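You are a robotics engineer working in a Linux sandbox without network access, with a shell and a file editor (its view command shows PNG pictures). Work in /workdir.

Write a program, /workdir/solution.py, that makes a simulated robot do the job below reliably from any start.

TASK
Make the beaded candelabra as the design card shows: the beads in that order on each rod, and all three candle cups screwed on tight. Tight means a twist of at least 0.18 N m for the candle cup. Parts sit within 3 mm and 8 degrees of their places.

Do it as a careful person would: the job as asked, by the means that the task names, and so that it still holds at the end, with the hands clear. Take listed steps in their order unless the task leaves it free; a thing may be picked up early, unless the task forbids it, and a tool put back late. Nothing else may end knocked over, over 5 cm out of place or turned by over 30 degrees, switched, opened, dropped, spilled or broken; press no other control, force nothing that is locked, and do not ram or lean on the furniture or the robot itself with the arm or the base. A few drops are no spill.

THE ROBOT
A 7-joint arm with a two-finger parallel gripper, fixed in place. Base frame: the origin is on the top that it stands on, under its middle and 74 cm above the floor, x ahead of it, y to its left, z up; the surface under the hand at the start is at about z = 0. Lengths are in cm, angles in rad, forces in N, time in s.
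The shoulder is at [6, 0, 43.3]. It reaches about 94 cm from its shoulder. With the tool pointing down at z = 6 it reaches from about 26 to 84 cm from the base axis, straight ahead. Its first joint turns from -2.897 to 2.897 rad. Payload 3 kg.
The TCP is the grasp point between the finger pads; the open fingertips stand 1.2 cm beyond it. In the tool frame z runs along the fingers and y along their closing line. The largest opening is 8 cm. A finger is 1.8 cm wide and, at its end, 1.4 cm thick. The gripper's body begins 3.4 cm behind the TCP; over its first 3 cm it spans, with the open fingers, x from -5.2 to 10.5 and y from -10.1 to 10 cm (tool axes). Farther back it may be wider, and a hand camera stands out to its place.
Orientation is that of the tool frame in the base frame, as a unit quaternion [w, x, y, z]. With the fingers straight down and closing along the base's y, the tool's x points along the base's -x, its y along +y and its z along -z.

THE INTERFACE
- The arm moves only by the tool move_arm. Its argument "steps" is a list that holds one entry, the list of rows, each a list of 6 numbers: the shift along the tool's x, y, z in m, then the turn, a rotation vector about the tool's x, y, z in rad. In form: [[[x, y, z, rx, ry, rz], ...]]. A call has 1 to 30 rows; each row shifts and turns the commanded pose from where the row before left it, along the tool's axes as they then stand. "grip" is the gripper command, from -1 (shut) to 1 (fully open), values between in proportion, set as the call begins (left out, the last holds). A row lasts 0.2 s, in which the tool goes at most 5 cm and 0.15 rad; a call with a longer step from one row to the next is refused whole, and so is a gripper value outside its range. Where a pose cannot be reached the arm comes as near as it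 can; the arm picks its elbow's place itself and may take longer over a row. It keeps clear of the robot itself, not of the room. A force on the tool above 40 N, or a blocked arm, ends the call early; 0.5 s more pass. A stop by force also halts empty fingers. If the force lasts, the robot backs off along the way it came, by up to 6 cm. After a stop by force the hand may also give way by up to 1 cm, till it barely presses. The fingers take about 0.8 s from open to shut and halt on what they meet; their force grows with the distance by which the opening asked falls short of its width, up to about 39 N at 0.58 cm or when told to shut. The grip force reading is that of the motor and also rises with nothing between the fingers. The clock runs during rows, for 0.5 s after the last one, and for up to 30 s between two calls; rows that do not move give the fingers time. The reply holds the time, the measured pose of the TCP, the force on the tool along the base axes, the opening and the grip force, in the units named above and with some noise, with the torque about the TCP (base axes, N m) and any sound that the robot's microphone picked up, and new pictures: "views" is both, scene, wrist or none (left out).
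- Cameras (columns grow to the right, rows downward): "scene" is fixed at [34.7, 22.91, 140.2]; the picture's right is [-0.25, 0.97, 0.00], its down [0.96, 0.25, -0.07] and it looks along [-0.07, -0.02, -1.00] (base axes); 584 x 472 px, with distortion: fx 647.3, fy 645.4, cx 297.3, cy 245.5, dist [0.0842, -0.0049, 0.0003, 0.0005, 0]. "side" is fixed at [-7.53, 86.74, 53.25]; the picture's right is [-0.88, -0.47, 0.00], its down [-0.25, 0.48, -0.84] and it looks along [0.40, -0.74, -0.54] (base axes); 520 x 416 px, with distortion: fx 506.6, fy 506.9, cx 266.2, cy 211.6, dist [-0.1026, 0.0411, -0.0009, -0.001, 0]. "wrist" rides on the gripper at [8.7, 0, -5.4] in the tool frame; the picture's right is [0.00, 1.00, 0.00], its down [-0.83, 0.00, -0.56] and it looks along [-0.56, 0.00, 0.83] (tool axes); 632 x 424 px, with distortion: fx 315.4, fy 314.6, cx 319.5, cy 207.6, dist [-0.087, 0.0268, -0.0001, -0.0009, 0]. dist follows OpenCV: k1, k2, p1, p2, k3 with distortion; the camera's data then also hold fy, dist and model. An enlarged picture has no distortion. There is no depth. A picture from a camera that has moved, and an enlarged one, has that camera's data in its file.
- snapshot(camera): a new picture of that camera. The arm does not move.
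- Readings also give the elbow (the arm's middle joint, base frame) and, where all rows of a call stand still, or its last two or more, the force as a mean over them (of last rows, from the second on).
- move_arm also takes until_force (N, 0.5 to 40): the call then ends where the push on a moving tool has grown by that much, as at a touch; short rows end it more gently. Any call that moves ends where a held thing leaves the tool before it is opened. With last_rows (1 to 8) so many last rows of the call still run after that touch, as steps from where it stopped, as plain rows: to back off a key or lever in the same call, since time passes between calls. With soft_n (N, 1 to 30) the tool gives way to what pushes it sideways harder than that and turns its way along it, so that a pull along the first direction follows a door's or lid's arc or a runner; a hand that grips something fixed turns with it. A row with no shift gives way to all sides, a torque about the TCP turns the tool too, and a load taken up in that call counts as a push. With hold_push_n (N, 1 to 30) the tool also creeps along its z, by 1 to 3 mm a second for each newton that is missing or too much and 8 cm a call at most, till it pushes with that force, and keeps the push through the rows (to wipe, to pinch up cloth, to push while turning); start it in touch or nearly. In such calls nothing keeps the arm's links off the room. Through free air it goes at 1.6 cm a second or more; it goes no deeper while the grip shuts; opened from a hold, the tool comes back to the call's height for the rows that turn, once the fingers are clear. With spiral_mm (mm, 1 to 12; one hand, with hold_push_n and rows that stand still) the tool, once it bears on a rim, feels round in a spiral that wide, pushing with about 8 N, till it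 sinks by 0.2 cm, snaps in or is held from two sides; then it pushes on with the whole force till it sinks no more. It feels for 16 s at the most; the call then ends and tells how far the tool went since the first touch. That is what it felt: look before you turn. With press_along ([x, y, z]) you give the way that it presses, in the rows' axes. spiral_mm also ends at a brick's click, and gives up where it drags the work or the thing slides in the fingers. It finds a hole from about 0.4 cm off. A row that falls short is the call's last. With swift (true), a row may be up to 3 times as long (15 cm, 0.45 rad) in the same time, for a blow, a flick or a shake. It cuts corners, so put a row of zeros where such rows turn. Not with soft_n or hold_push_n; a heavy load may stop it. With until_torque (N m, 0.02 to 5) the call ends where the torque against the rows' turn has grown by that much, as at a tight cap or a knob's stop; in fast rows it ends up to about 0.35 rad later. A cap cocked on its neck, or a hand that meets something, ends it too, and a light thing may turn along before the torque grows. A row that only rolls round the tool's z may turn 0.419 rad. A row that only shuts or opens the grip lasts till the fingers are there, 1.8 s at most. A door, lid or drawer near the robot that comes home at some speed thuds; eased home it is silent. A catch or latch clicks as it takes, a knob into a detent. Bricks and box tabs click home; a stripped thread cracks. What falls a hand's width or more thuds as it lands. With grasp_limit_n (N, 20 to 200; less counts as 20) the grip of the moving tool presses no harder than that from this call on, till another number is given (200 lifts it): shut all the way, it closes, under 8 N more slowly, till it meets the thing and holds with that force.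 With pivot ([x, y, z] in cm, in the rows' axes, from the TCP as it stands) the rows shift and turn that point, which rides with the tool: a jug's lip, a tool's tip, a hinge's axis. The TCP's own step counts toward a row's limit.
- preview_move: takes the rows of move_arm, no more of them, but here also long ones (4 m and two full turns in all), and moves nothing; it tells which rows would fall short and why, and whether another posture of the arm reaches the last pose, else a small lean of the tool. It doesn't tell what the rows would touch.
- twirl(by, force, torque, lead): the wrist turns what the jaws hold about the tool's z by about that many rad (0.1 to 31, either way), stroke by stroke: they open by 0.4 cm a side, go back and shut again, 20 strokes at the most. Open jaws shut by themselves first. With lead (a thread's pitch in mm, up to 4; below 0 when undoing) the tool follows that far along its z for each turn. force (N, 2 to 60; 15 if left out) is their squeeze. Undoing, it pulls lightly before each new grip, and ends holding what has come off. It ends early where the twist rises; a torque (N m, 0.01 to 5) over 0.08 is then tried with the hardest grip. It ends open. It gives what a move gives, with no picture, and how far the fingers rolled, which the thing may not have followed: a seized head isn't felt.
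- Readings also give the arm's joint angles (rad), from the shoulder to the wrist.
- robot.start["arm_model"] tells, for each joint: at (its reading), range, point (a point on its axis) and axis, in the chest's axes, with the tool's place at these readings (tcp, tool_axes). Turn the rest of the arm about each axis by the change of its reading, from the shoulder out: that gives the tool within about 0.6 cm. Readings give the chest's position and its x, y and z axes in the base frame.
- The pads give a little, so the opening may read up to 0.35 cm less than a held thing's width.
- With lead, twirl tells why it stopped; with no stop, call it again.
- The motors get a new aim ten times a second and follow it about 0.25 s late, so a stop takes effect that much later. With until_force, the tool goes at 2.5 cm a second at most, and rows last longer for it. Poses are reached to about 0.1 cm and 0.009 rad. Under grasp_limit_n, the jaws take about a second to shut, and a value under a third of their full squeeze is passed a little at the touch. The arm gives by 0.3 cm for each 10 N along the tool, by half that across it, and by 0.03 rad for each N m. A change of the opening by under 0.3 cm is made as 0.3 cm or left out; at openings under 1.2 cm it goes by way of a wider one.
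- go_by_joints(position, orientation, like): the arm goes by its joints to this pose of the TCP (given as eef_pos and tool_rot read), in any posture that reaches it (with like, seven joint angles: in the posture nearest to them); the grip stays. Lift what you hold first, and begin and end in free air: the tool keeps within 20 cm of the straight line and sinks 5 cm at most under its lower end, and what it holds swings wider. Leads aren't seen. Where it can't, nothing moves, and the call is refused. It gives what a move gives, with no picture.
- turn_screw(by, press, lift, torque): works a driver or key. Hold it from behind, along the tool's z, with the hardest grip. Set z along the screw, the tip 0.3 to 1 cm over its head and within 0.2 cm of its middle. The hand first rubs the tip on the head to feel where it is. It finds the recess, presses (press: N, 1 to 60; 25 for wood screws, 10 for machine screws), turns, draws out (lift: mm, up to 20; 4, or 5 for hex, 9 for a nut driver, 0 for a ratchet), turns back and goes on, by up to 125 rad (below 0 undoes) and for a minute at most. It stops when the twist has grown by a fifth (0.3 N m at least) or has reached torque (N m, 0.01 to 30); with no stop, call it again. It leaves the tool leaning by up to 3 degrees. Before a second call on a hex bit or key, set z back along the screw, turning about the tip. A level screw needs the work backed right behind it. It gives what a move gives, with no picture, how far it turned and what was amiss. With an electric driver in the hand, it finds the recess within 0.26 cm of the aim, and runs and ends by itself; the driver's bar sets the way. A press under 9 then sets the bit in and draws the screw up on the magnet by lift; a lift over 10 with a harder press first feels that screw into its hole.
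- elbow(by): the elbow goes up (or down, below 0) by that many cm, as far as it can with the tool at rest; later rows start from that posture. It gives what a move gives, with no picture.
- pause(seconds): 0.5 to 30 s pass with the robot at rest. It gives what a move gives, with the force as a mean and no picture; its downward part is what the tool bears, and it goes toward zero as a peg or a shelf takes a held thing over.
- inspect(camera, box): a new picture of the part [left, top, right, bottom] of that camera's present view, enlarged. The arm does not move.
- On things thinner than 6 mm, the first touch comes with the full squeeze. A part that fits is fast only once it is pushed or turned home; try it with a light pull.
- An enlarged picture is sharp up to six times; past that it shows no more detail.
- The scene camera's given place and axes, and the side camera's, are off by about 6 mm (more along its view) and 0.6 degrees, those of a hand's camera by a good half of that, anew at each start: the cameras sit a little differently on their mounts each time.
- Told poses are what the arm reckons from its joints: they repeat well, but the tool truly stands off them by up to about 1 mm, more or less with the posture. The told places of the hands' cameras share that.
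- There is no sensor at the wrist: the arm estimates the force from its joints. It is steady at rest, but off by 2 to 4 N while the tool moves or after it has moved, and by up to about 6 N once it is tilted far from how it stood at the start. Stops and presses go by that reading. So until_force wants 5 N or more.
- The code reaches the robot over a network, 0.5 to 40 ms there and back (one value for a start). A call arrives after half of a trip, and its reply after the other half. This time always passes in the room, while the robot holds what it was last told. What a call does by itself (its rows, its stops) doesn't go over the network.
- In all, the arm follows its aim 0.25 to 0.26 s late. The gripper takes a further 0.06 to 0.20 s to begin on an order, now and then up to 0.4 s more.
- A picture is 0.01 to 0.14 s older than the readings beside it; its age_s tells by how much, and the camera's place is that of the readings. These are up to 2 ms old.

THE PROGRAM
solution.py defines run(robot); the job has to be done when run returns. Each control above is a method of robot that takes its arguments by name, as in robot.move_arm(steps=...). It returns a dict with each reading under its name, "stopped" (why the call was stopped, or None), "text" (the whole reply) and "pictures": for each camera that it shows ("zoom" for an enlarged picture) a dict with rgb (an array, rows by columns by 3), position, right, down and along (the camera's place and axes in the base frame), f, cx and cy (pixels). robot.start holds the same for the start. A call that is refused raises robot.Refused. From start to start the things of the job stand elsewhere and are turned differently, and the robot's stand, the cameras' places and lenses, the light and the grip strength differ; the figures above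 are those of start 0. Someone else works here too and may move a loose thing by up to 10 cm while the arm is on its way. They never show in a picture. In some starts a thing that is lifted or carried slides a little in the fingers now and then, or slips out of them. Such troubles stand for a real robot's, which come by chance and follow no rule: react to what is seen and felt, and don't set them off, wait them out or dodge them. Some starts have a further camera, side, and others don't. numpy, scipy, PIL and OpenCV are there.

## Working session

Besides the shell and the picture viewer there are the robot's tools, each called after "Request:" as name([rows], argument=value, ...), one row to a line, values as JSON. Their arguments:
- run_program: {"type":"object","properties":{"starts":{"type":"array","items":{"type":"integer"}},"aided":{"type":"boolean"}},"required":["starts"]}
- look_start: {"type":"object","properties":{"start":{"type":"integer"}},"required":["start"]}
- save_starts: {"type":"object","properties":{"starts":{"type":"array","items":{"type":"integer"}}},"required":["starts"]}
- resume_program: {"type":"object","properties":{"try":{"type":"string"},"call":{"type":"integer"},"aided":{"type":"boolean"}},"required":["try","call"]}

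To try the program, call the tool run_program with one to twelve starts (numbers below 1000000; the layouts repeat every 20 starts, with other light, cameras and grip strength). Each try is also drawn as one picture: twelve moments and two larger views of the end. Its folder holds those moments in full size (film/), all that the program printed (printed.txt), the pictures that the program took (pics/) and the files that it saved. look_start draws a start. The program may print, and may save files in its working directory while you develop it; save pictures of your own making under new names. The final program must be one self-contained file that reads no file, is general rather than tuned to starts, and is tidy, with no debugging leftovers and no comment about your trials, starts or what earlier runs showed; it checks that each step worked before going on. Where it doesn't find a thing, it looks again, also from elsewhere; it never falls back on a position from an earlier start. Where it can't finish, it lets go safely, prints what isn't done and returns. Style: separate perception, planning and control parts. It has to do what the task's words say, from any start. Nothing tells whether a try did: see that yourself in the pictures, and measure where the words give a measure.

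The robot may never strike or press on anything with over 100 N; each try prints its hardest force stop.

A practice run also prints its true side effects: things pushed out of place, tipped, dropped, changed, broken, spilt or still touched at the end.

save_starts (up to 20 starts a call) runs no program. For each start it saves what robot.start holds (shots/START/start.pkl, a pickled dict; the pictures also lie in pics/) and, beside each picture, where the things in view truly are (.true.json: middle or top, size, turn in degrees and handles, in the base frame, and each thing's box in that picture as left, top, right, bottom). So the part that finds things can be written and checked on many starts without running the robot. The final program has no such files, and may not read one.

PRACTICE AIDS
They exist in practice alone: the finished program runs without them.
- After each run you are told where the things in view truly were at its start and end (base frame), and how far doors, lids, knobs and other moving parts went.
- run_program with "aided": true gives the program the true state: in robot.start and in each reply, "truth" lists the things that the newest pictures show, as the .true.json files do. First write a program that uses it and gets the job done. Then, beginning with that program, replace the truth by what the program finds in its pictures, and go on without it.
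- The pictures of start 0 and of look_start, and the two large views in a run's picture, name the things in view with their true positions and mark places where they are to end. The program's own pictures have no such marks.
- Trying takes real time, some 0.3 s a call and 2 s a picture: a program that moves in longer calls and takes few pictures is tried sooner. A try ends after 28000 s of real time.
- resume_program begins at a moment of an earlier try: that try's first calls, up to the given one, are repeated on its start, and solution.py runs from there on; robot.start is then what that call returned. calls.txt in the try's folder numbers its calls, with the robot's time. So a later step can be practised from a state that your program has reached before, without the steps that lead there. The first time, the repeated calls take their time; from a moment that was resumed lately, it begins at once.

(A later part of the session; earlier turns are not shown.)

```bash
cd /workdir; cat src/40_arm_model.py src/45_world.py
```

```text
# ======================================================================================
# Planning
# ======================================================================================

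SHOULDER = np.array([6.0, 0.0, 43.3])
UPPER_ARM, FOREARM, ELBOW_OFFSET, WRIST_OFFSET, HAND_LENGTH = 31.6, 38.4, 8.25, 8.8, 20.7
JOINT_LOW = np.array([-2.862, -1.728, -2.862, 0.105, -2.862, -0.576, -3.648])
JOINT_HIGH = np.array([2.862, 1.728, 2.862, 3.037, 2.862, 3.124, 2.077])
COLUMN_RADIUS, LINK_RADIUS = 8.5, 6.5
DOWN = np.diag([-1.0, 1.0, -1.0])
TOOL_X, TOOL_Y, TOOL_Z = np.eye(3)
FINGER_REACH = 1.15
CAMERA_PLACE = np.array([8.7, 0.0, -5.4])


Links = namedtuple("Links", "positions axes elbows wrists wrist_axes")


def forward_kinematics(joints):
    """For rows of joint angles: the tool's positions and axes, the elbows, and the wrists with their axes."""
    steps = [turn(np.outer(joints[:, i], TOOL_Y if i % 2 else TOOL_Z)) for i in range(7)]
    upper = steps[0] @ steps[1] @ steps[2]
    elbows = SHOULDER + upper @ [ELBOW_OFFSET, 0, UPPER_ARM]
    fore = upper @ steps[3]
    wrists = elbows + fore @ [-ELBOW_OFFSET, 0, FOREARM]
    hand = fore @ steps[4] @ steps[5]
    return Links(wrists + hand @ [-WRIST_OFFSET, 0, HAND_LENGTH], hand @ steps[6], elbows, wrists, hand[..., 1])


def shoulder_room(joints):
    """For rows of joint angles: how far the wrist and the last link stay outside the zone round the shoulder."""
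    links, axis = forward_kinematics(joints), turn(np.outer(joints[:, 0], UP)) @ TOOL_Y
    points = np.array([links.wrists + side * links.wrist_axes for side in (-5, 5)]
                      + [links.positions - back * links.axes[..., 2] for back in (12, 17, 22, 27)]) - SHOULDER
    distances = np.linalg.norm(points - np.clip(np.sum(points * axis, -1, keepdims=True), -6, 6) * axis, axis=-1)
    return np.minimum(distances[:2].min(0) - 15.0, distances[2:].min(0) - 13.5)


def inverse_kinematics(pose, count=120):
    """Rows of joint angles that reach a pose, for evenly spread angles of the last joint."""
    q7 = np.linspace(JOINT_LOW[6], JOINT_HIGH[6], count)
    x6, z6 = np.outer(np.cos(q7), pose.axes[:, 0]) - np.outer(np.sin(q7), pose.axes[:, 1]), pose.axes[:, 2]
    y6 = np.cross(z6, x6)
    wrist = pose.position - HAND_LENGTH * z6 + WRIST_OFFSET * x6 - SHOULDER
    upper, fore = np.hypot(UPPER_ARM, ELBOW_OFFSET), np.hypot(FOREARM, ELBOW_OFFSET)
    rows = []
    with np.errstate(invalid="ignore", divide="ignore"):
        q4 = (np.arccos((np.sum(wrist ** 2, 1) - upper ** 2 - fore ** 2) / (2 * upper * fore))
              + np.arctan2(ELBOW_OFFSET, UPPER_ARM) + np.arctan2(ELBOW_OFFSET, FOREARM))
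        wrist_x = ELBOW_OFFSET * (np.cos(q4) - 1) - UPPER_ARM * np.sin(q4)
        wrist_z = ELBOW_OFFSET * np.sin(q4) + UPPER_ARM * np.cos(q4) + FOREARM
        a, b = wrist @ z6, -np.sum(wrist * x6, 1)
        for branch in (1, -1):
            q6 = (np.arctan2(b, a) + branch * np.arccos(wrist_z / np.hypot(a, b)) + 1.8) % (2 * np.pi) - 1.8
            z5 = np.outer(np.cos(q6), z6) - np.sin(q6)[:, None] * x6
            x5, x4 = np.cross(y6, z5), (wrist - wrist_z[:, None] * z5) / wrist_x[:, None]
            y4 = np.cross(z5, x4)
            q5 = np.arctan2(np.sum(x5 * y4, 1), np.sum(x5 * x4, 1))
            z3 = np.cos(q4)[:, None] * z5 - np.sin(q4)[:, None] * x4
            for lean in (1, -1):
                q1 = np.arctan2(lean * z3[:, 1], lean * z3[:, 0])
                y2 = np.column_stack([-np.sin(q1), np.cos(q1), 0 * q1])
                q3 = np.arctan2(-np.sum(y4 * np.cross(y2, z3), 1), np.sum(y4 * y2, 1))
                rows.append(np.column_stack([q1, lean * np.arccos(z3[:, 2]), q3, q4, q5, q6, q7]))
        rows = np.concatenate(rows)
        return rows[np.all((rows > JOINT_LOW) & (rows < JOINT_HIGH), 1)]


def box_points(low, high, step):
    """Points on the faces of a box in the tool frame, but for the face toward the wrist."""
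    ranges = [np.linspace(a, b, int(np.ceil((b - a) / s)) + 1) for a, b, s in zip(low, high, (step, step, 1.5 * step))]
    points = np.stack(np.meshgrid(*ranges), -1).reshape(-1, 3)
    return points[np.any(np.isclose(points, low)[:, :2], 1) | np.any(np.isclose(points, high), 1)]


def hand_body():
    """Points on the gripper's body, its camera and the last link, in the tool frame."""
    boxes = (((-3.2, -10.2, -10.5), (3.2, 10.2, -3.4)), ((-5.2, -1.7, -9.5), (-3.2, 1.7, -4.2)),
             ((7.0, -1.7, -9.0), (11.6, 1.7, -4.4)), ((3.2, -1.0, -11.5), (8.5, 1.0, -5.5)),
             ((-4.0, 4.0, -16.0), (4.0, 8.8, -11.0)))
    link = [(4.7 * np.cos(a), 4.7 * np.sin(a), z) for a in np.arange(0, 6.2, 0.4) for z in np.arange(-25.5, -10, 3)]
    return np.concatenate([box_points(low, high, 1.61) for low, high in boxes] + [link])


@lru_cache(None)
def finger_points(opening):
    one = np.concatenate([box_points((-0.9, 0, -1.0), (0.9, 1.4, FINGER_REACH), 0.72),
                          box_points((-1.05, 0, -3.4), (1.05, 2.4, -1.4), 1.2)]) + TOOL_Y * opening / 2
    return np.concatenate([one, one * [1, -1, 1]])


BODY_POINTS = hand_body()


def prism_distance(sideways, above):
    """The distance to an upright prism, from those to its wall and to its top."""
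    return np.where((sideways > 0) & (above > 0), np.hypot(sideways, above), np.maximum(sideways, above))


class World:
    """All that stands on the table, and how far points in space are from it."""
    FAR = 4.0       # greater distances are not told apart

    def __init__(self, base, mats, card, clutter, parts, rods):
        self.base, self.mats, self.card, self.parts, self.rods = base, mats, card, parts, rods
        self.slack = 0.0        # how far the hand may enter the clutter's hull, which is wider than the clutter
        free = [(clutter <= z).astype(np.uint8) for z in range(32)]
        beside = [np.minimum(cv2.distanceTransform(f, cv2.DIST_L2, 5) * CELL, self.FAR) for f in free]
        self.clutter = np.array(
            [np.min([np.hypot(beside[z - k], max(k - 1, 0)) for k in range(min(z, 4) + 1)], 0)
             - np.clip(clutter - z - 0.5, 0, cv2.distanceTransform(1 - free[z], cv2.DIST_L2, 5) * CELL)
             for z in range(32)], np.float32)

    def with_slack(self, slack):
        world = copy(self)
        world.slack = slack
        return world

    def without(self, part):
        world = copy(self)
        world.parts = [other for other in self.parts if other is not part]
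        return world

    def floor(self, xy, margin=0.0):
        """The height of the table, a mat or the base under points."""
        return np.max([slab.top * (slab.outside(xy[..., :2]) < margin) for slab in (self.base, *self.mats)], 0)

    def resting_heights(self, part):
        """The least and the greatest height at which a part's middle lies if it rests on what is under it."""
        phase = np.linspace(0, 2 * np.pi, 32)[:, None, None]
        first, second = across(part.axis)
        radii, heights = SHAPES[part.kind].profile.T[..., None]
        skin = (radii * (np.cos(phase) * first + np.sin(phase) * second) + heights * part.axis).reshape(-1, 3)
        return [np.max(self.floor(part.centre + skin, margin) - skin[:, 2]) for margin in (-0.25, 0.25)]

    def pillars(self, without):
        """The rods with their loads, the loose parts and the arm's column as (place, radius, top)."""
        yield SHOULDER[:2], COLUMN_RADIUS, 52.0
        cup = SHAPES["cup"]
        for rod in self.rods:
            if rod is not without:
                seat = rod.seat(rod.beads)[2]
                yield rod.tip[:2], 1.55 if rod.beads else 0.0, seat
                if rod.has_cup:
                    yield rod.tip[:2], cup.widest, seat + 1.3
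                    yield rod.tip[:2], cup.radius, seat + cup.below + cup.above
                yield rod.tip[:2], 0.75, rod.tip[2]
        for part in self.parts:
            if part is not without:
                shape = SHAPES[part.kind]
                yield part.centre[:2], shape.widest, part.centre[2] + shape.above + 0.2

    def distance(self, points, without=None):
        """The distance of points from all but the table, the mats and one rod or part."""
        flat = points.reshape(-1, 3)
        x, y, z = np.array(flat.T, np.float32, order="C")
        index = (z, (x - GRID_ORIGIN[0]) / CELL + 0.5, (y - GRID_ORIGIN[1]) / CELL + 0.5)
        nearest = self.clutter.ravel()[np.ravel_multi_index([i.astype(int) for i in index], self.clutter.shape, "clip")]
        nearest += self.slack
        for slab in (self.base, STAND):
            near = np.flatnonzero(z < slab.top + self.FAR)
            nearest[near] = np.minimum(nearest[near], prism_distance(slab.outside(flat[near, :2]), z[near] - slab.top))
        if self.card:
            nearest = np.minimum(nearest, self.card.distance(flat))
        low, high = (np.array([extreme(x), extreme(y), extreme(z)]) for extreme in (np.min, np.max))
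        for place, radius, top in self.pillars(without):
            reach = radius + self.FAR
            if low[2] < top + self.FAR and np.all((place > low[:2] - reach) & (place < high[:2] + reach)):
                square = (x - float(place[0])) ** 2 + (y - float(place[1])) ** 2
                near = np.flatnonzero((square < reach ** 2) & (z < top + self.FAR))
                nearest[near] = np.minimum(nearest[near], prism_distance(np.sqrt(square[near]) - radius, z[near] - top))
        return nearest.reshape(points.shape[:-1])

    def above_floor(self, points, margin):
        """The height of points over what lies under them, as far as it is small."""
        heights = points[..., 2].copy()
        low = heights < BASE_TOP + 2.5
        heights[low] -= self.floor(points[low], margin)
        return heights

    def body_room(self, positions, axes):
        """For poses of the hand: the room round its body."""
        points = positions[:, None] + BODY_POINTS @ np.swapaxes(axes, 1, 2)
        return np.minimum(self.distance(points), self.above_floor(points, 0.5)).min(1)

    def finger_room(self, positions, axes, opening, target=None):
        """For poses of the hand: the room round its fingers, under them, and under them if a mat lay nearer."""
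        points = positions[:, None] + finger_points(round(opening, 1)) @ np.swapaxes(axes, 1, 2)
        return self.distance(points, target).min(1), *(self.above_floor(points, m).min(1) for m in (0.0, 0.3))

    def link_room(self, joints):
        """For rows of joint angles: the room round the forearm and the wrist."""
        positions, axes, elbows, wrists, sides = forward_kinematics(joints)
        centres = np.stack([(elbows + wrists) / 2, (elbows + 3 * wrists) / 4 + 6 * sides, wrists + 7 * sides, wrists,
                            positions - HAND_LENGTH * axes[..., 2]], 1)
        points = (centres[:, :, None] + LINK_RADIUS * spread_directions(30)[8:]).reshape(len(joints), -1, 3)
        return np.minimum(self.distance(points), points[..., 2] - MAT_TOP).min(1)

    @property
    def transit_height(self):
        """The height of the TCP at which the hand and its load pass over the candelabra."""
        return ROD_TIPS[1] + 4 + 2.5 * self.rods[1].has_cup
```

```bash
cd /workdir; cat src/50_plans.py
```

```text
BEAD_PITCHES = np.radians([-36, -24, -12, -6, 0, 6, 12, 24, 36])    # how the tool may lean against a hole
CUP_PITCHES = np.radians([-18, -12, -6, 0, 6, 12, 18])
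OPENING_MARGIN = 0.45
HOPELESS = 25.0                         # the cost of a step for which there is no plan
HALF_STROKE = 0.55                      # how far the hand turns either way while it screws a cup on
SLACKS = (0, 0.8, 2, 4)                 # how far the hand may enter the clutter's hull, tried in turn
SWING_STEP = 0.8                        # the most that a joint turns in one call
BULGES = np.array(sorted(product([0], (0, -0.25, 0.25, -0.5, 0.5), [0], (0, -0.25, 0.25, -0.5, 0.6), [0],
                                 (0, -0.4, 0.4), [0]), key=np.linalg.norm))     # detours of the joints
ROD_VIEWS = np.array([[0, -3.0, 7.5], [0, 1.5, 5.5]])       # where the camera sights a tip, in the tool frame


def pitches_for(kind):
    return CUP_PITCHES if kind == "cup" else BEAD_PITCHES


@dataclass
class Hold:
    """How a part sits between the fingers, in the tool frame. The axis points toward the wrist."""
    kind: str
    centre: np.ndarray
    axis: np.ndarray

    @property
    def threadable(self):
        return angle_between(self.axis, -TOOL_Z) < pitches_for(self.kind)[-1] + 0.12 and abs(self.axis[1]) < 0.35

    @property
    def mouth(self):
        """The lower end of its hole."""
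        return self.centre - SHAPES[self.kind].below * self.axis

    @staticmethod
    def pitched(kind, pitch):
        return Hold(kind, 0.7 * TOOL_Z, np.array([np.sin(pitch), 0, -np.cos(pitch)]))

    @staticmethod
    def of(kind, pose, centre, axis):
        axis = axis @ pose.axes
        return Hold(kind, pose.to_tool(centre), -axis if kind != "cup" and axis[2] > 0 else axis)


@dataclass
class Plan:
    """A pose to come down to from above, and the joint angles with which to set out."""
    pose: Pose
    joints: np.ndarray = None
    cost: float = 0.0
    shift: np.ndarray = None        # for a slide: how far the hand goes on from there


def crowding(room, least, ample):
    """A cost that grows from nothing at ample room and is infinite below the least."""
    return np.where(room < least, np.inf, 3 * ramp(room, ample, least) ** 2)


def posture_costs(world, joints):
    """How awkward rows of joint angles are."""
    margin = np.minimum(joints - JOINT_LOW, JOINT_HIGH - joints)
    return (crowding(margin, 0.02, np.array([0.3, 0.3, 0.3, 0.1, 0.3, 0.2, 0.8])).sum(1) / 2
            + crowding(world.link_room(joints), -1.0, 3.0) + 1.5 * crowding(shoulder_room(joints), 0.0, 3.5)
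            + crowding(forward_kinematics(joints).elbows[:, 2], 35, 60)
            + 0.35 * np.abs(joints[:, 2]) + 0.2 * np.abs(joints[:, 4]))


def choose_posture(world, pose, now, refused, height):
    """The best joint angles above a pose from which the arm can sink to it, and their cost."""
    low, high = inverse_kinematics(pose), inverse_kinematics(pose.raised_to(max(height, world.transit_height)))
    if not len(low) or not len(high):
        return None, np.inf
    change = np.abs(high[:, None] - low)[..., [0, 2, 4, 5, 6]].sum(-1)
    costs = np.min(posture_costs(world, low) + 0.2 * change + np.where(change > 3.5, np.inf, 0), 1)
    costs += 0.5 * posture_costs(world, high) + 0.04 * np.abs(high - now).sum(1)
    for plan in refused:
        if plan.joints is not None and np.linalg.norm(plan.pose.position - pose.position) < 4:
            costs += 1.5 * ramp(np.abs(high - plan.joints)[:, :5].max(1), 1.0, 0.3)
    return high[np.argmin(costs)], costs.min()


def best_plan(world, positions, axes, costs, opening, target, now, refused, height=0.0):
    """The cheapest of many poses, counting the room for the hand and the posture of the arm."""
    for plan in refused:
        near = np.linalg.norm(positions - plan.pose.position, axis=1) < 3
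        costs = costs + near * ramp(turn_between(axes, plan.pose.axes), 0.6, 0.15) * (4 if plan.joints is None else 0.7)
    order = np.argsort(costs)
    best, postures, bound = Plan(None, None, np.inf), {}, np.inf
    for batch in np.array_split(order, np.arange(300, len(order), 300)):
        if not costs[batch[0]] < bound:
            break
        beside, below, by_edge = world.finger_room(positions[batch], axes[batch], opening, target)
        totals = costs[batch] + crowding(beside, 0.08, 0.9) + 0.15 * crowding(below, 0.08, 0.5) + 2 * (by_edge < 0)
        batch, totals = batch[totals < bound], totals[totals < bound]
        if len(batch):
            totals += crowding(world.body_room(positions[batch], axes[batch]), 0.3, 2.2)
        for i in np.argsort(totals):
            if not totals[i] < bound:
                break
            pose = Pose(positions[batch[i]], axes[batch[i]])
            key = np.rint(np.append(pose.axes * 6, pose.position / 4)).astype(int).tobytes()
            if key not in postures:
                postures[key] = choose_posture(world, pose, now, refused, height)
            joints, cost = postures[key]
            if totals[i] + cost < best.cost:
                best = Plan(pose, joints, totals[i] + cost)
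            bound = best.cost - 0.3 - 0.7 * min(min(c for _, c in postures.values()), 3)
    return best if best.pose else None


def with_least_slack(world, slacks, planner):
    """The plan that enters the clutter's hull no further than it must."""
    for slack in slacks:
        plan = planner(world.with_slack(slack))
        if plan:
            return replace(plan, cost=plan.cost + 2 * slack)
    return None


def grasp_frames(part):
    """Tool axes that close on a part across its hole or, where it lies on its side, any way."""
    level = unit(np.cross(part.axis, UP)) if part.axis[2] < 0.9995 else TOOL_X
    spin = np.radians(np.arange(0, 360, 5))
    closing = turn(np.outer(spin, part.axis)) @ level
    if part.kind in ("teal", "green") and part.axis[2] < 0.9:
        closing = np.concatenate([closing, turn(np.outer(spin[::2], UP)) @ level])
    if part.kind == "blue" and part.axis[2] < 0.35:
        closing = np.concatenate([closing, [part.axis, -part.axis]])
    closing = closing[np.abs(closing[:, 2]) < 0.45]
    steepest = unit(closing * closing[:, 2:] - UP)
    along_hole = np.arctan2(np.cross(steepest, closing) @ part.axis, -steepest @ part.axis)
    leans = np.column_stack([np.tile(np.radians(np.arange(-55, 56, 5)), (len(closing), 1)), along_hole])[..., None]
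    z = np.cos(leans) * steepest[:, None] + np.sin(leans) * np.cross(closing, steepest)[:, None]
    y = np.broadcast_to(closing[:, None], z.shape)
    frames = np.stack([np.cross(y, z), y, z], -1).reshape(-1, 3, 3)
    return frames[frames[:, 2, 2] < -0.5]


def grasp_opening(kind):
    return 2 * (max(SHAPES[kind].radius, SHAPES[kind].above) + OPENING_MARGIN)


def plan_grasp(world, part, onward, now, refused, like=None):
    """The best way to grip a part: at best so that it can be threaded at once, at the costs `onward`."""
    shape, axes, pitches = SHAPES[part.kind], grasp_frames(part), pitches_for(part.kind)
    held = part.axis @ axes
    if part.kind != "cup":
        held *= -np.sign(held[:, 2:] + 1e-9)
    pitch, skew = np.arctan2(held[:, 0], -held[:, 2]), np.abs(held[:, 1])
    direct = (np.abs(pitch) < pitches[-1] + 0.05) & (skew < 0.1)
    rights_itself = (pitch > np.radians(-42)) & (pitch < np.radians(66)) & (skew < 0.25)
    detour = np.where(rights_itself, 4, 9) if part.axis[2] < 0.9995 else 7
    costs = np.where(direct, np.interp(pitch, pitches, onward - onward.min()), detour) + 5 * np.minimum(pitch ** 2, 0.5)
    costs += 6 * (skew > 0.7)
    costs += 1.5 * (1 + axes[:, 2, 2]) + 8 * axes[:, 2, 1] ** 2
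    costs += ramp(pitch, -0.15, -0.5) * direct      # leaning that way hides the hole from the camera
    if like:
        costs += np.minimum(4 * turn_between(axes, like.axes), 1.5)
    if part.kind == "cup":
        contacts = np.zeros((1, 3))
        costs[np.abs(pitch) > 1.35] = np.inf
    else:
        depths = [d for d in (0.35, 0.6, 0.75, 0.85, 0.95) if d + shape.above > 1.25]
        contacts = np.array([[x, 0, z] for x in (0, -0.3, 0.3, -0.55, 0.55) for z in depths])
    positions = part.centre + 0.6 * part.axis * (part.kind == "cup") - np.einsum("nij,cj->nci", axes, contacts)
    costs = costs[:, None] + 5 * contacts[:, 0] ** 2 + 0.6 * (contacts[:, 2] - contacts[:, 2].min())
    costs += 3 * (contacts[:, 2] > 0.9)
    return with_least_slack(world, SLACKS, lambda roomier: best_plan(
        roomier, positions.reshape(-1, 3), np.repeat(axes, len(contacts), 0), costs.ravel(),
        grasp_opening(part.kind), part, now, refused))


def grasp_cost(world, part, now):
    """How awkward it would be to grip a bead that lay so."""
    plan = plan_grasp(world, part, np.zeros(len(BEAD_PITCHES)), now, [])
    return min(plan.cost, HOPELESS) if plan else HOPELESS


def headings(count):
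    """Level unit vectors, evenly all the way round."""
    return turn(np.outer(np.arange(count) * 2 * np.pi / count, UP)) @ TOOL_X


def all_round(axes, step):
    """Tool axes turned about the upright in steps of so many degrees."""
    return (turn(np.outer(np.radians(np.arange(0, 360, step)), UP))[:, None] @ axes).reshape(-1, 3, 3)


def leaning(pitches):
    return DOWN @ turn(np.outer(pitches, TOOL_Y))


def plan_look(world, point, now, refused):
    """A pose at the height of transit in which the tool points at a place."""
    axes = all_round(leaning(np.radians([0, 15, -15, 30, -30])), 20)
    positions = point + axes[..., 2] * (world.transit_height + 1 - point[2]) / axes[:, 2:, 2]
    return best_plan(world.with_slack(2), positions, axes, 10 * (1 + axes[:, 2, 2]), 4.0, None, now, refused)


def plan_glance(world, part, onward, now, refused):
    """A pose that points at a part from the height of transit, if possible with the axes for gripping it."""
    plan = plan_grasp(world, part, onward, now, refused)
    if plan and plan.pose.axes[2, 2] < -0.8:
        station = plan.pose.drawn_back_to(world.transit_height)
        if path_clearance(world, station.position[None], station.axes[None])[0] > 1.5:
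            return plan
    return plan_look(world, part.centre, now, refused)


def slide_goals(world, part, now):
    """The shifts along which a bead is free to slide, each with the cost of gripping it at their end."""
    shape, level = SHAPES[part.kind], world.floor(part.centre, -0.3)
    room, goals = min(world.distance(part.centre[None])[0], shape.widest + 0.3), []
    for shift in np.concatenate([length * headings(16) for length in (3.0, 6.0)]):
        track = part.centre + np.linspace(0.3, 1, 6)[:, None] * shift
        floors = world.floor(track, 0.9)
        if world.distance(track).min() >= room and floors.max() <= level and floors[-1] == world.floor(track[-1], -1):
            end = Part(part.kind, np.append(track[-1, :2], floors[-1] + shape.below))
            goals.append((shift, grasp_cost(world, end, now) + 0.2 * np.linalg.norm(shift)))
    return sorted(goals, key=lambda goal: goal[1])[:8]


def plan_slide(world, part, goals, now, refused):
    """The pose in which the shut fingers bear on a bead once it lies flat, with the shift to a better place."""
    leans = np.radians([[roll, pitch, 0] for roll in (0, 12, -12, 24, -24) for pitch in range(-50, 51, 10)])
    axes = all_round(DOWN @ turn(leans), 15)
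    lowest = FINGER_REACH * TOOL_Z - np.sign(axes[:, 2].round(1)) * [0.9, 1.4, 0]
    top = np.append(part.centre[:2], world.floor(part.centre, -0.3) + 2 * SHAPES[part.kind].above)
    positions = top - np.einsum("nij,nj->ni", axes, lowest)
    failed = [unit(plan.shift) for plan in refused if plan.joints is None and plan.shift is not None
              and np.linalg.norm((plan.pose.position - top)[:2]) < 3.5]

    def cheapest(roomier):
        plans = []
        for shift, cost in goals:
            costs = (cost + sum(5 + 3 * (unit(shift) @ way > 0.8) for way in failed) + 15 * (1 + axes[:, 2, 2])
                     + crowding(roomier.body_room(positions + shift, axes), 0.3, 2.2)
                     + crowding(roomier.finger_room(positions + shift, axes, 0.0)[0], 0.08, 0.9))
            plan = best_plan(roomier, positions, axes, costs, 0.0, None, now, refused)
            if plan and len(inverse_kinematics(plan.pose.moved(shift))):
                plans.append(replace(plan, shift=shift))
        return min(plans, key=lambda plan: plan.cost, default=None)

    return with_least_slack(world, SLACKS[:-1], cheapest)


def upright_frames(hold, step):
    """Tool axes, all the way round, with which a held part stands upright."""
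    return all_round(DOWN @ turn_onto(hold.axis, -TOOL_Z), step)


def sweep_costs(world, positions, axes):
    """The cost of the room that the hand has at both ends of a screwing stroke."""
    return sum(crowding(world.body_room(positions, turn(side * 1.1 * HALF_STROKE * UP) @ axes), 0.3, 2.2) / 2
               for side in (-1, 1))


def plan_threading(world, rod, hold, now, refused):
    """The pose in which to let go of a part on a rod."""
    deepest = min(rod.bare - 0.15, 2.6) if hold.kind != "cup" else rod.bare
    depths = np.array([d for d in (deepest, 1.8, 1.1) if d <= deepest])
    axes = upright_frames(hold, 7.5)
    positions = (rod.tip - axes @ hold.mouth)[:, None] - depths[:, None] * UP
    costs = np.tile(0.6 * (deepest - depths), len(axes))
    for tip in ROD_VIEWS:
        costs += np.repeat(crowding(world.body_room(rod.tip - axes @ tip, axes), 0.3, 1.5), len(depths))
    positions, axes = positions.reshape(-1, 3), np.repeat(axes, len(depths), 0)
    if hold.kind == "cup":
        costs += sweep_costs(world, positions, axes)
    return best_plan(world, positions, axes, costs, grasp_opening(hold.kind), rod, now, refused,
                     rod.tip[2] + ROD_VIEWS[0, 2])


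def onward_costs(world, rod, now, refused):
    """For each pitch at which the rod's next part may be held: the cost of threading it."""
    kind = rod.top_part.kind
    plans = [plan_threading(world, rod, Hold.pitched(kind, pitch), now, refused) for pitch in pitches_for(kind)]
    return np.array([min(plan.cost, HOPELESS) if plan else HOPELESS for plan in plans])


def plan_turning(world, rod, grip, now, refused):
    """The pose about which the hand turns to screw a cup on."""
    axes = all_round(leaning(CUP_PITCHES), 10)
    positions = np.tile(rod.top_part.centre + grip.height * UP, (len(axes), 1))
    costs = 30 * (1 + axes[:, 2, 2]) + sweep_costs(world, positions, axes)
    return best_plan(world, positions, axes, costs, grip.opening, rod, now, refused)


def free_spots(world, near, count):
    """Level places on or near the mats with room round them, the best first."""
    xy = GRID[::8, ::8].reshape(-1, 2)
    xy = xy[(world.floor(xy, 3.0) == world.floor(xy, -3.0)) & (world.floor(xy, 12.0) > 0)]
    spots = np.column_stack([xy, world.floor(xy)])
    ring = np.concatenate([r * spread_directions(24)[:12] for r in (1.0, 4.0, 8.0)]) + UP
    reach = np.linalg.norm(xy - SHOULDER[:2], axis=1)
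    costs = (3 * np.mean(ramp(world.distance(spots[:, None] + ring), 4, 0), 1) + 3 * ramp(np.abs(reach - 44), 8, 30)
             + crowding(world.distance(spots + UP), 3.0, 4.0) + 0.015 * np.linalg.norm(xy - near[:2], axis=1)
             + 0.7 * (spots[:, 2] == 0) + 9 * (spots[:, 2] > MAT_TOP))
    chosen = []
    while len(chosen) < count and costs.min() < np.inf:
        chosen.append((spots[np.argmin(costs)], costs.min()))
        costs[np.linalg.norm(spots - chosen[-1][0], axis=1) < 5] = np.inf
    return chosen


def plan_set_down(world, hold, near, now, refused):
    """The pose in which to put a part on a free spot: upright or else lying so that the next grip can right it."""
    frames = np.concatenate([all_round(leaning(np.radians(np.arange(-30, 56, 2.5))), 15), upright_frames(hold, 15)])
    shape, axes = SHAPES[hold.kind], frames @ hold.axis
    tilt = axis_gap(hold.kind, axes, UP)
    fingertips = (finger_points(3.0) @ np.swapaxes(frames, 1, 2))[..., 2].min(1)
    offsets = -frames @ hold.centre
    offsets[:, 2] = np.maximum(offsets[:, 2] + shape.depth(axes[:, 2]), 0.12 - fingertips)
    spots = free_spots(world, near, 6)

    def cheapest(costs_at):
        return best_plan(world, np.concatenate([spot + offsets for spot, _ in spots]),
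                         np.tile(frames, (len(spots), 1, 1)),
                         np.concatenate([costs_at(spot) + cost + 1 + frames[:, 2, 2] for spot, cost in spots]),
                         grasp_opening(hold.kind), None, now, refused)

    def standing(_):
        return np.where(tilt < 0.38, 25 * tilt ** 2, np.inf)

    def lying(spot):
        ways = headings(12)[:6]
        regrip = np.array([grasp_cost(world, Part(hold.kind, spot + shape.widest * UP, axis=way), now)
                           if hold.kind == "blue" else 0.0 for way in ways])
        at_rest = CUP_LEAN if hold.kind == "cup" else np.pi / 2
        return regrip[np.argmax(np.abs(axes @ ways.T), 1)] + 4 * np.abs(tilt - at_rest)

    return cheapest(standing) or cheapest(lying) if spots else None


def path_clearance(world, positions, axes):
    """For the poses along a path: the room that the hand and a load in it have."""
    return np.min([world.body_room(positions, axes), *world.finger_room(positions, axes, 4.0),
                   world.distance(positions + 2 * axes[..., 2])], 0)


def nearest_posture(pose, like):
    joints = inverse_kinematics(pose, 240)
    return joints[np.argmin(np.sum((joints - like) ** 2, 1))] if len(joints) else None


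def joint_path(stops, step):
    """Joint angles from the first stop through the others, with no joint turning more than a step between two."""
    legs = zip(stops, stops[1:])
    return np.concatenate([np.linspace(a, b, int(np.abs(b - a).max() / step) + 2)[1:] for a, b in legs])


def posture_above(pose, joints, height):
    """The joint angles after a straight rise to a height, or None if the arm cannot follow all the way."""
    for level in np.append(np.arange(pose.position[2], height, 3.0)[1:], height):
        joints = nearest_posture(pose.raised_to(level), joints)
        if joints is None or shoulder_room(joints[None])[0] < -0.5:
            return None
    return joints


def tightness(world, path):
    """How far a path of joint angles falls short of ample room; only near its ends may it be as tight as they are."""
    positions, axes = forward_kinematics(path)[:2]
    over_base = np.where(world.base.outside(positions[:, :2]) < 18, positions[:, 2] - world.transit_height + 3.5, 9)
    rooms = np.min([path_clearance(world, positions, axes), world.link_room(path) + 1.5, over_base], 0)
    ample = np.min([room + 0.25 * np.linalg.norm(positions - end, axis=1) for room, end in (
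        (rooms[0], positions[0]), (max(rooms[-1], -SLACKS[-1]), positions[-1]))], 0, initial=3)
    return np.inf if np.any(rooms < np.minimum(ample, 1.5) - 0.3) else np.max(ample - rooms, initial=0)


def arch(first, last, bulge):
    """Joint angles from the first to the last, which leave the even way by a bulge in the middle."""
    share = np.linspace(0, 1, int(np.abs(last - first).max() / SWING_STEP) + 2 + bulge.any())[:, None]
    return np.clip(first + share * (last - first) + np.sin(np.pi * share) * bulge, JOINT_LOW, JOINT_HIGH)


def plan_transit(world, start, now, goal, joints):
    """The poses above start and goal between which the joints can turn freely and the angles on the way, or None."""
    best, least = None, np.inf
    for rise in (0, 3, 6, 10, 14, 18):
        height = world.transit_height + rise
        first = now if start.position[2] > height - 0.5 else posture_above(start, now, height)
        last = posture_above(goal, joints, height)
        if first is None or last is None:
            continue
        for bulge in BULGES:
            cost = 0.05 * rise + 1.5 * np.linalg.norm(bulge)
            if cost > least:
                break
            stops = arch(first, last, bulge)
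            path = np.vstack([first, joint_path(stops, 0.06)])
            cost += max(1.9 - shoulder_room(path).min(), 0)
            if cost < least and (cost := cost + tightness(world, path)) < least:
                best, least = (start.raised_to(height), goal.raised_to(height), stops[1:]), cost
    return best


def survey_poses():
    """Two arcs of places from which the hand camera sees the whole table."""
    arcs = [(a, 22, 0, 14) for a in range(-80, 101, 15)] + [(a, 46, np.pi, 19) for a in range(100, -81, -20)]
    for azimuth, reach, facing, pitch in arcs:
        heading = turn(UP * np.radians(azimuth))
        axes = heading @ turn(UP * facing) @ turn(TOOL_Y * np.radians(pitch)) @ DOWN
        yield Pose(SHOULDER + heading @ [reach, 0, -1.3] - axes @ CAMERA_PLACE, axes)
```

```bash
cd /workdir; cat tmp/x_wr.py; ls runs | tail -20; cat dev/debug.py
```

```text
def show(a, tag):
    r = a.reading; d = Rotation.from_matrix(a.pose.axes @ a.aim.axes.T).as_rotvec()
    say('  %-7s' % tag, 'e', (a.pose.position - a.aim.position).round(2), 'r', (1000 * d).round(0), 'F', r['ft_force'], 'M', r['moment'], 'g %.2f' % r['finger_gap'], a.joints.round(2), (r['stopped'] or '')[:150])
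def turn_cup(self, rod, grip, middle):
    arm, (first, last) = self.arm, self.stroke(middle)
    arm.move(first, angle=FAST_TURN, until_force=BUMP_N)
    idle = np.mean([arm.twist_after(0.03) for _ in range(5)]) if rod.seated else None
    start, pull = arm.aim, -arm.pose.position
    if rod.seated: show(arm, 'idle')
    arm.close(HARD_GRIP_N if rod.seated else LIGHT_GRIP_N)
    pull += arm.pose.position
    if rod.seated:
        show(arm, 'closed')
        twists = [0.0] * 4
        for i in range(int(turn_between(start.axes, last.axes) / 0.07)):
            twists.append(arm.twist_after(0.07) - idle)
            if i < 2 or arm.reading['stopped']: show(arm, 'step')
            if np.mean(twists[-4:]) > AIMED_TORQUE: break
            if arm.reading['stopped'] and i > 2: break
        DBG['tw'].clear()
        twist = np.mean(twists[-4:]); show(arm, 'end')
        arm.run([STILL] * 3); show(arm, 'held'); held = arm.reading['moment'][2]
        rod.tight = twist > LEAST_TORQUE and rod.turned > 24.6
    else:
        arm.screw(turn_between(start.axes, last.axes), until_torque=0.36)
    rod.turned += turn_between(start.axes, arm.aim.axes)
    pull += arm.pose.position
    arm.open(grip.opening)
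    if rod.seated:
        show(arm, 'open'); free = arm.reading['moment'][2]
        say('RESULT turned %.1f twist %.2f idle %.2f drop %.2f' % (rod.turned, twist, idle, held - free), np.array(twists[4:]))
    else: say('stroke %.1f' % rod.turned, arm.joints.round(1), DBG.get('F'))
    rod.seated |= rod.turned > 20
    middle.position[:2] += 0.6 * (pull - arm.pose.position)[:2]
Job.turn_cup = turn_cup
def work(j):
    j.let_go(); j.survey()
    b = j.world.base.centre
    rod = j.rods[1] if b[0] < 27 or abs(b[1] - 2.2) < 0.5 else j.rods[0]
    for _ in range(5):
        try:
            while rod.beads < len(rod.design): j.add_part(rod)
            if not rod.has_cup: j.add_part(rod)
            j.tighten(rod); return
        except Setback as e:
            print('Setback:', e); j.let_go(); j.survey()
            if j.unchecked: j.count_top_part(j.unchecked); j.unchecked = None
Job.work = work
Job.left_to_do = lambda j: []
031_start14
031_start16
031_start3
032_start40
032_start43
032_start44
032_start46
032_start48
032_start51
032_start53
032_start55
032_start56
032_start57
032_start59
032_start62
033_start55
034_start43
034_start53
034_start55
034_start57


# ---- development only ----
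import pickle, time, functools, traceback
np.set_printoptions(precision=2, suppress=True, linewidth=200)
DBG = dict(n=0, calls=0, job=None)
def say(*a):
    j = DBG['job']; print('[%d %.0fs]' % (DBG['calls'], j.arm.reading['clock']), *a)
def wrap(owner, name, after=None, before=None):
    f = owner[name] if isinstance(owner, dict) else getattr(owner, name)
    def g(*a, **k):
        pre = before(*a, **k) if before else None
        t = time.process_time(); r = f(*a, **k); DBG['dt'] = time.process_time() - t; DBG['pre'] = pre
        if after: after(r, *a, **k)
        return r
    if isinstance(owner, dict): owner[name] = g
    else: setattr(owner, name, g)
G = globals()
def keep(tag, **d):
    DBG['n'] += 1; name = 'd%03d_%s.pkl' % (DBG['n'], tag); pickle.dump(d, open(name, 'wb')); return name[:4]
def pack(e):
    v = e.view; return dict(origin=v.origin, axes=v.axes, focal=v.focal, centre=v.centre, png=cv2.imencode('.jpg', v.rgb, [1, 97, cv2.IMWRITE_JPEG_SAMPLING_FACTOR, 0x111111])[1])
def _fit(r, kind, ev, guess, axes, span, likely=None):
    j = DBG['job']
    n = keep('fit', kind=kind, views=[pack(e) for e in ev], guess=guess, axes=axes, span=span, cast=j.camera.palette.cast, centre=r.centre, axis=r.axis, sightings=r.sightings, pose=(j.arm.pose.position, j.arm.pose.axes), held=j.arm.holding, gap=j.arm.reading['finger_gap'], score=r.score)
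    say(n, 'fit', kind, 'n%d' % len(ev), 'c', r.centre, 'd', r.centre - guess, 'ax', r.axis, 'sc %.2f' % r.score, '%.1fs' % DBG['dt'])
wrap(G, 'fit_part', _fit)
def _rod(r, e, rod, span):
    n = keep('rod', views=[pack(e)], tip=rod.tip.copy(), beads=rod.beads, design=rod.design, span=span, found=r[0][1])
    say(n, 'rod', triangulate([r[0]], rod.tip[2], 1.), 'sc %.2f' % r[1], 'free', triangulate([DBG.get('ls', r[0]), r[0]], None, 1.) if span < .5 else ''); DBG['ls'] = r[0]
wrap(G, 'fit_rod', _rod)
def _plan(name):
    def h(r, world, *a, **k):
        if DBG.get('quiet'): return
        if r is None: say(name, 'NONE', '%.1fs' % DBG['dt']); return
        A = r.pose.axes
        say(name, r.pose.position, 'yaw %.0f pitch %.0f roll %.0f' % tuple(np.degrees([np.arctan2(-A[0, 1], A[1, 1]), np.arcsin(A[2, 0]), np.arcsin(A[2, 1])])), 'cost %.1f' % r.cost, 'q', r.joints.round(1), '%.1fs' % DBG['dt'])
    wrap(G, name, h)
for _n in ('plan_grasp', 'plan_threading', 'plan_set_down', 'plan_look', 'plan_turning', 'plan_slide'): _plan(_n)
def _hold(r, j):
    say('hold', j.hold.centre, j.hold.axis, 'was', DBG['pre'].centre, DBG['pre'].axis, 'gap', j.arm.reading['finger_gap'])
wrap(Job, 'examine_hold', _hold, lambda j: j.hold)
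def _creep(r, arm, goal, way, halts):
    say('creep', r, 'left', arm.pose.position - goal.position, 'of %.2f' % halts[-1], 'F', arm.reading['ft_force'], 'tilt %.3f' % turn_between(arm.pose.axes, goal.axes))
wrap(Arm, 'creep', _creep)
wrap(Job, 'turn_cup', lambda r, j, rod, g, m: say('stroke %.1f' % rod.turned, rod.seated, rod.tight, m.position, j.arm.joints.round(1), 'F', DBG.get('F')))
wrap(Arm, 'screw', lambda r, arm, *a, **k: DBG.update(F=(arm.reading['ft_force'], arm.reading['moment'][2], arm.reading['gripper_force'], (arm.reading['stopped'] or '')[17:35])))
wrap(Arm, 'twist_after', lambda r, arm, a: DBG.setdefault('tw', []).append(r))
wrap(Arm, 'wring', lambda r, arm, a, t, idle: (say('WRING %.2f' % r, 'idle %.2f' % idle, np.array(DBG['tw']) - idle), DBG['tw'].clear()))
wrap(G, 'grasp_cost', lambda r, *a: DBG.update(quiet=0), lambda *a: DBG.update(quiet=1))
wrap(Job, 'slide', lambda r, j, p, w: say('SLID', r, 'worth %.1f' % w, DBG.pop('from'), '->', p.centre), lambda j, p, w: DBG.update({'from': p.centre.copy()}))
wrap(Job, 'fetch', before=lambda j, rod: say('==== fetch', rod.top_part.kind, rod.name))
wrap(G, 'onward_costs', lambda r, *a: (DBG.update(quiet=0), say('onward', r.round(1))), lambda *a: DBG.update(quiet=1))
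def _int(r, j, pics):
    say('base', r.base.centre, '%.1f' % np.degrees(r.base.yaw), 'sc %.2f' % r.base.score, 'mount', j.camera.mount, ' '.join('%s(%.0f,%.0f)%.2f' % (p.kind, *p.centre[:2], p.score) for p in r.parts), '%.1fs' % DBG['dt'])
wrap(Job, 'interpret', _int, lambda j, pics: keep('survey', pics=[dict(p) for p in pics]))
class Spy:
    def __init__(s, r): s.r = r; s.start = r.start; s.Refused = r.Refused
    def __getattr__(s, n):
        def f(**k):
            try: r = getattr(s.r, n)(**k)
            except s.r.Refused as e:
                DBG['calls'] += 1; say('REFUSED', n, str(e)[:200]); raise
            DBG['calls'] += 1
            odd = [t for t in r['text'].split('\n') if not t.startswith(('clock', 'eef_pos', 'tool_rot', 'ft_force', 'moment', 'finger_gap', 'gripper_force', 'joint', 'elbow', 'chest', 'mean force', 'every row', 'fingers rolled', 'strokes', 'stops so far', 'hardest press'))]
            if n not in ('snapshot', 'inspect', 'twirl') and odd and 'changed by as much' not in odd[0] and 'torque grew' not in odd[0]: say('!!', n, r.get('eef_pos'), r.get('ft_force'), r.get('finger_gap'), [o[:230] for o in odd])
            return r
        return f
wrap(Job, '__init__', lambda r, j, robot: DBG.update(job=j))
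_print = print
def print(*a):
    if a[0] == 'Setback:':
        _print('[%d %.0fs]' % (DBG['calls'], DBG['job'].arm.reading['clock']), end=' ')
        if not isinstance(a[1], Setback): _print(traceback.format_exc())
    _print(*a)
_run = run
def run(robot):
    try: _run(Spy(robot))
    except Exception: print(traceback.format_exc())
    print(' ' * 2000 + 'END')
```

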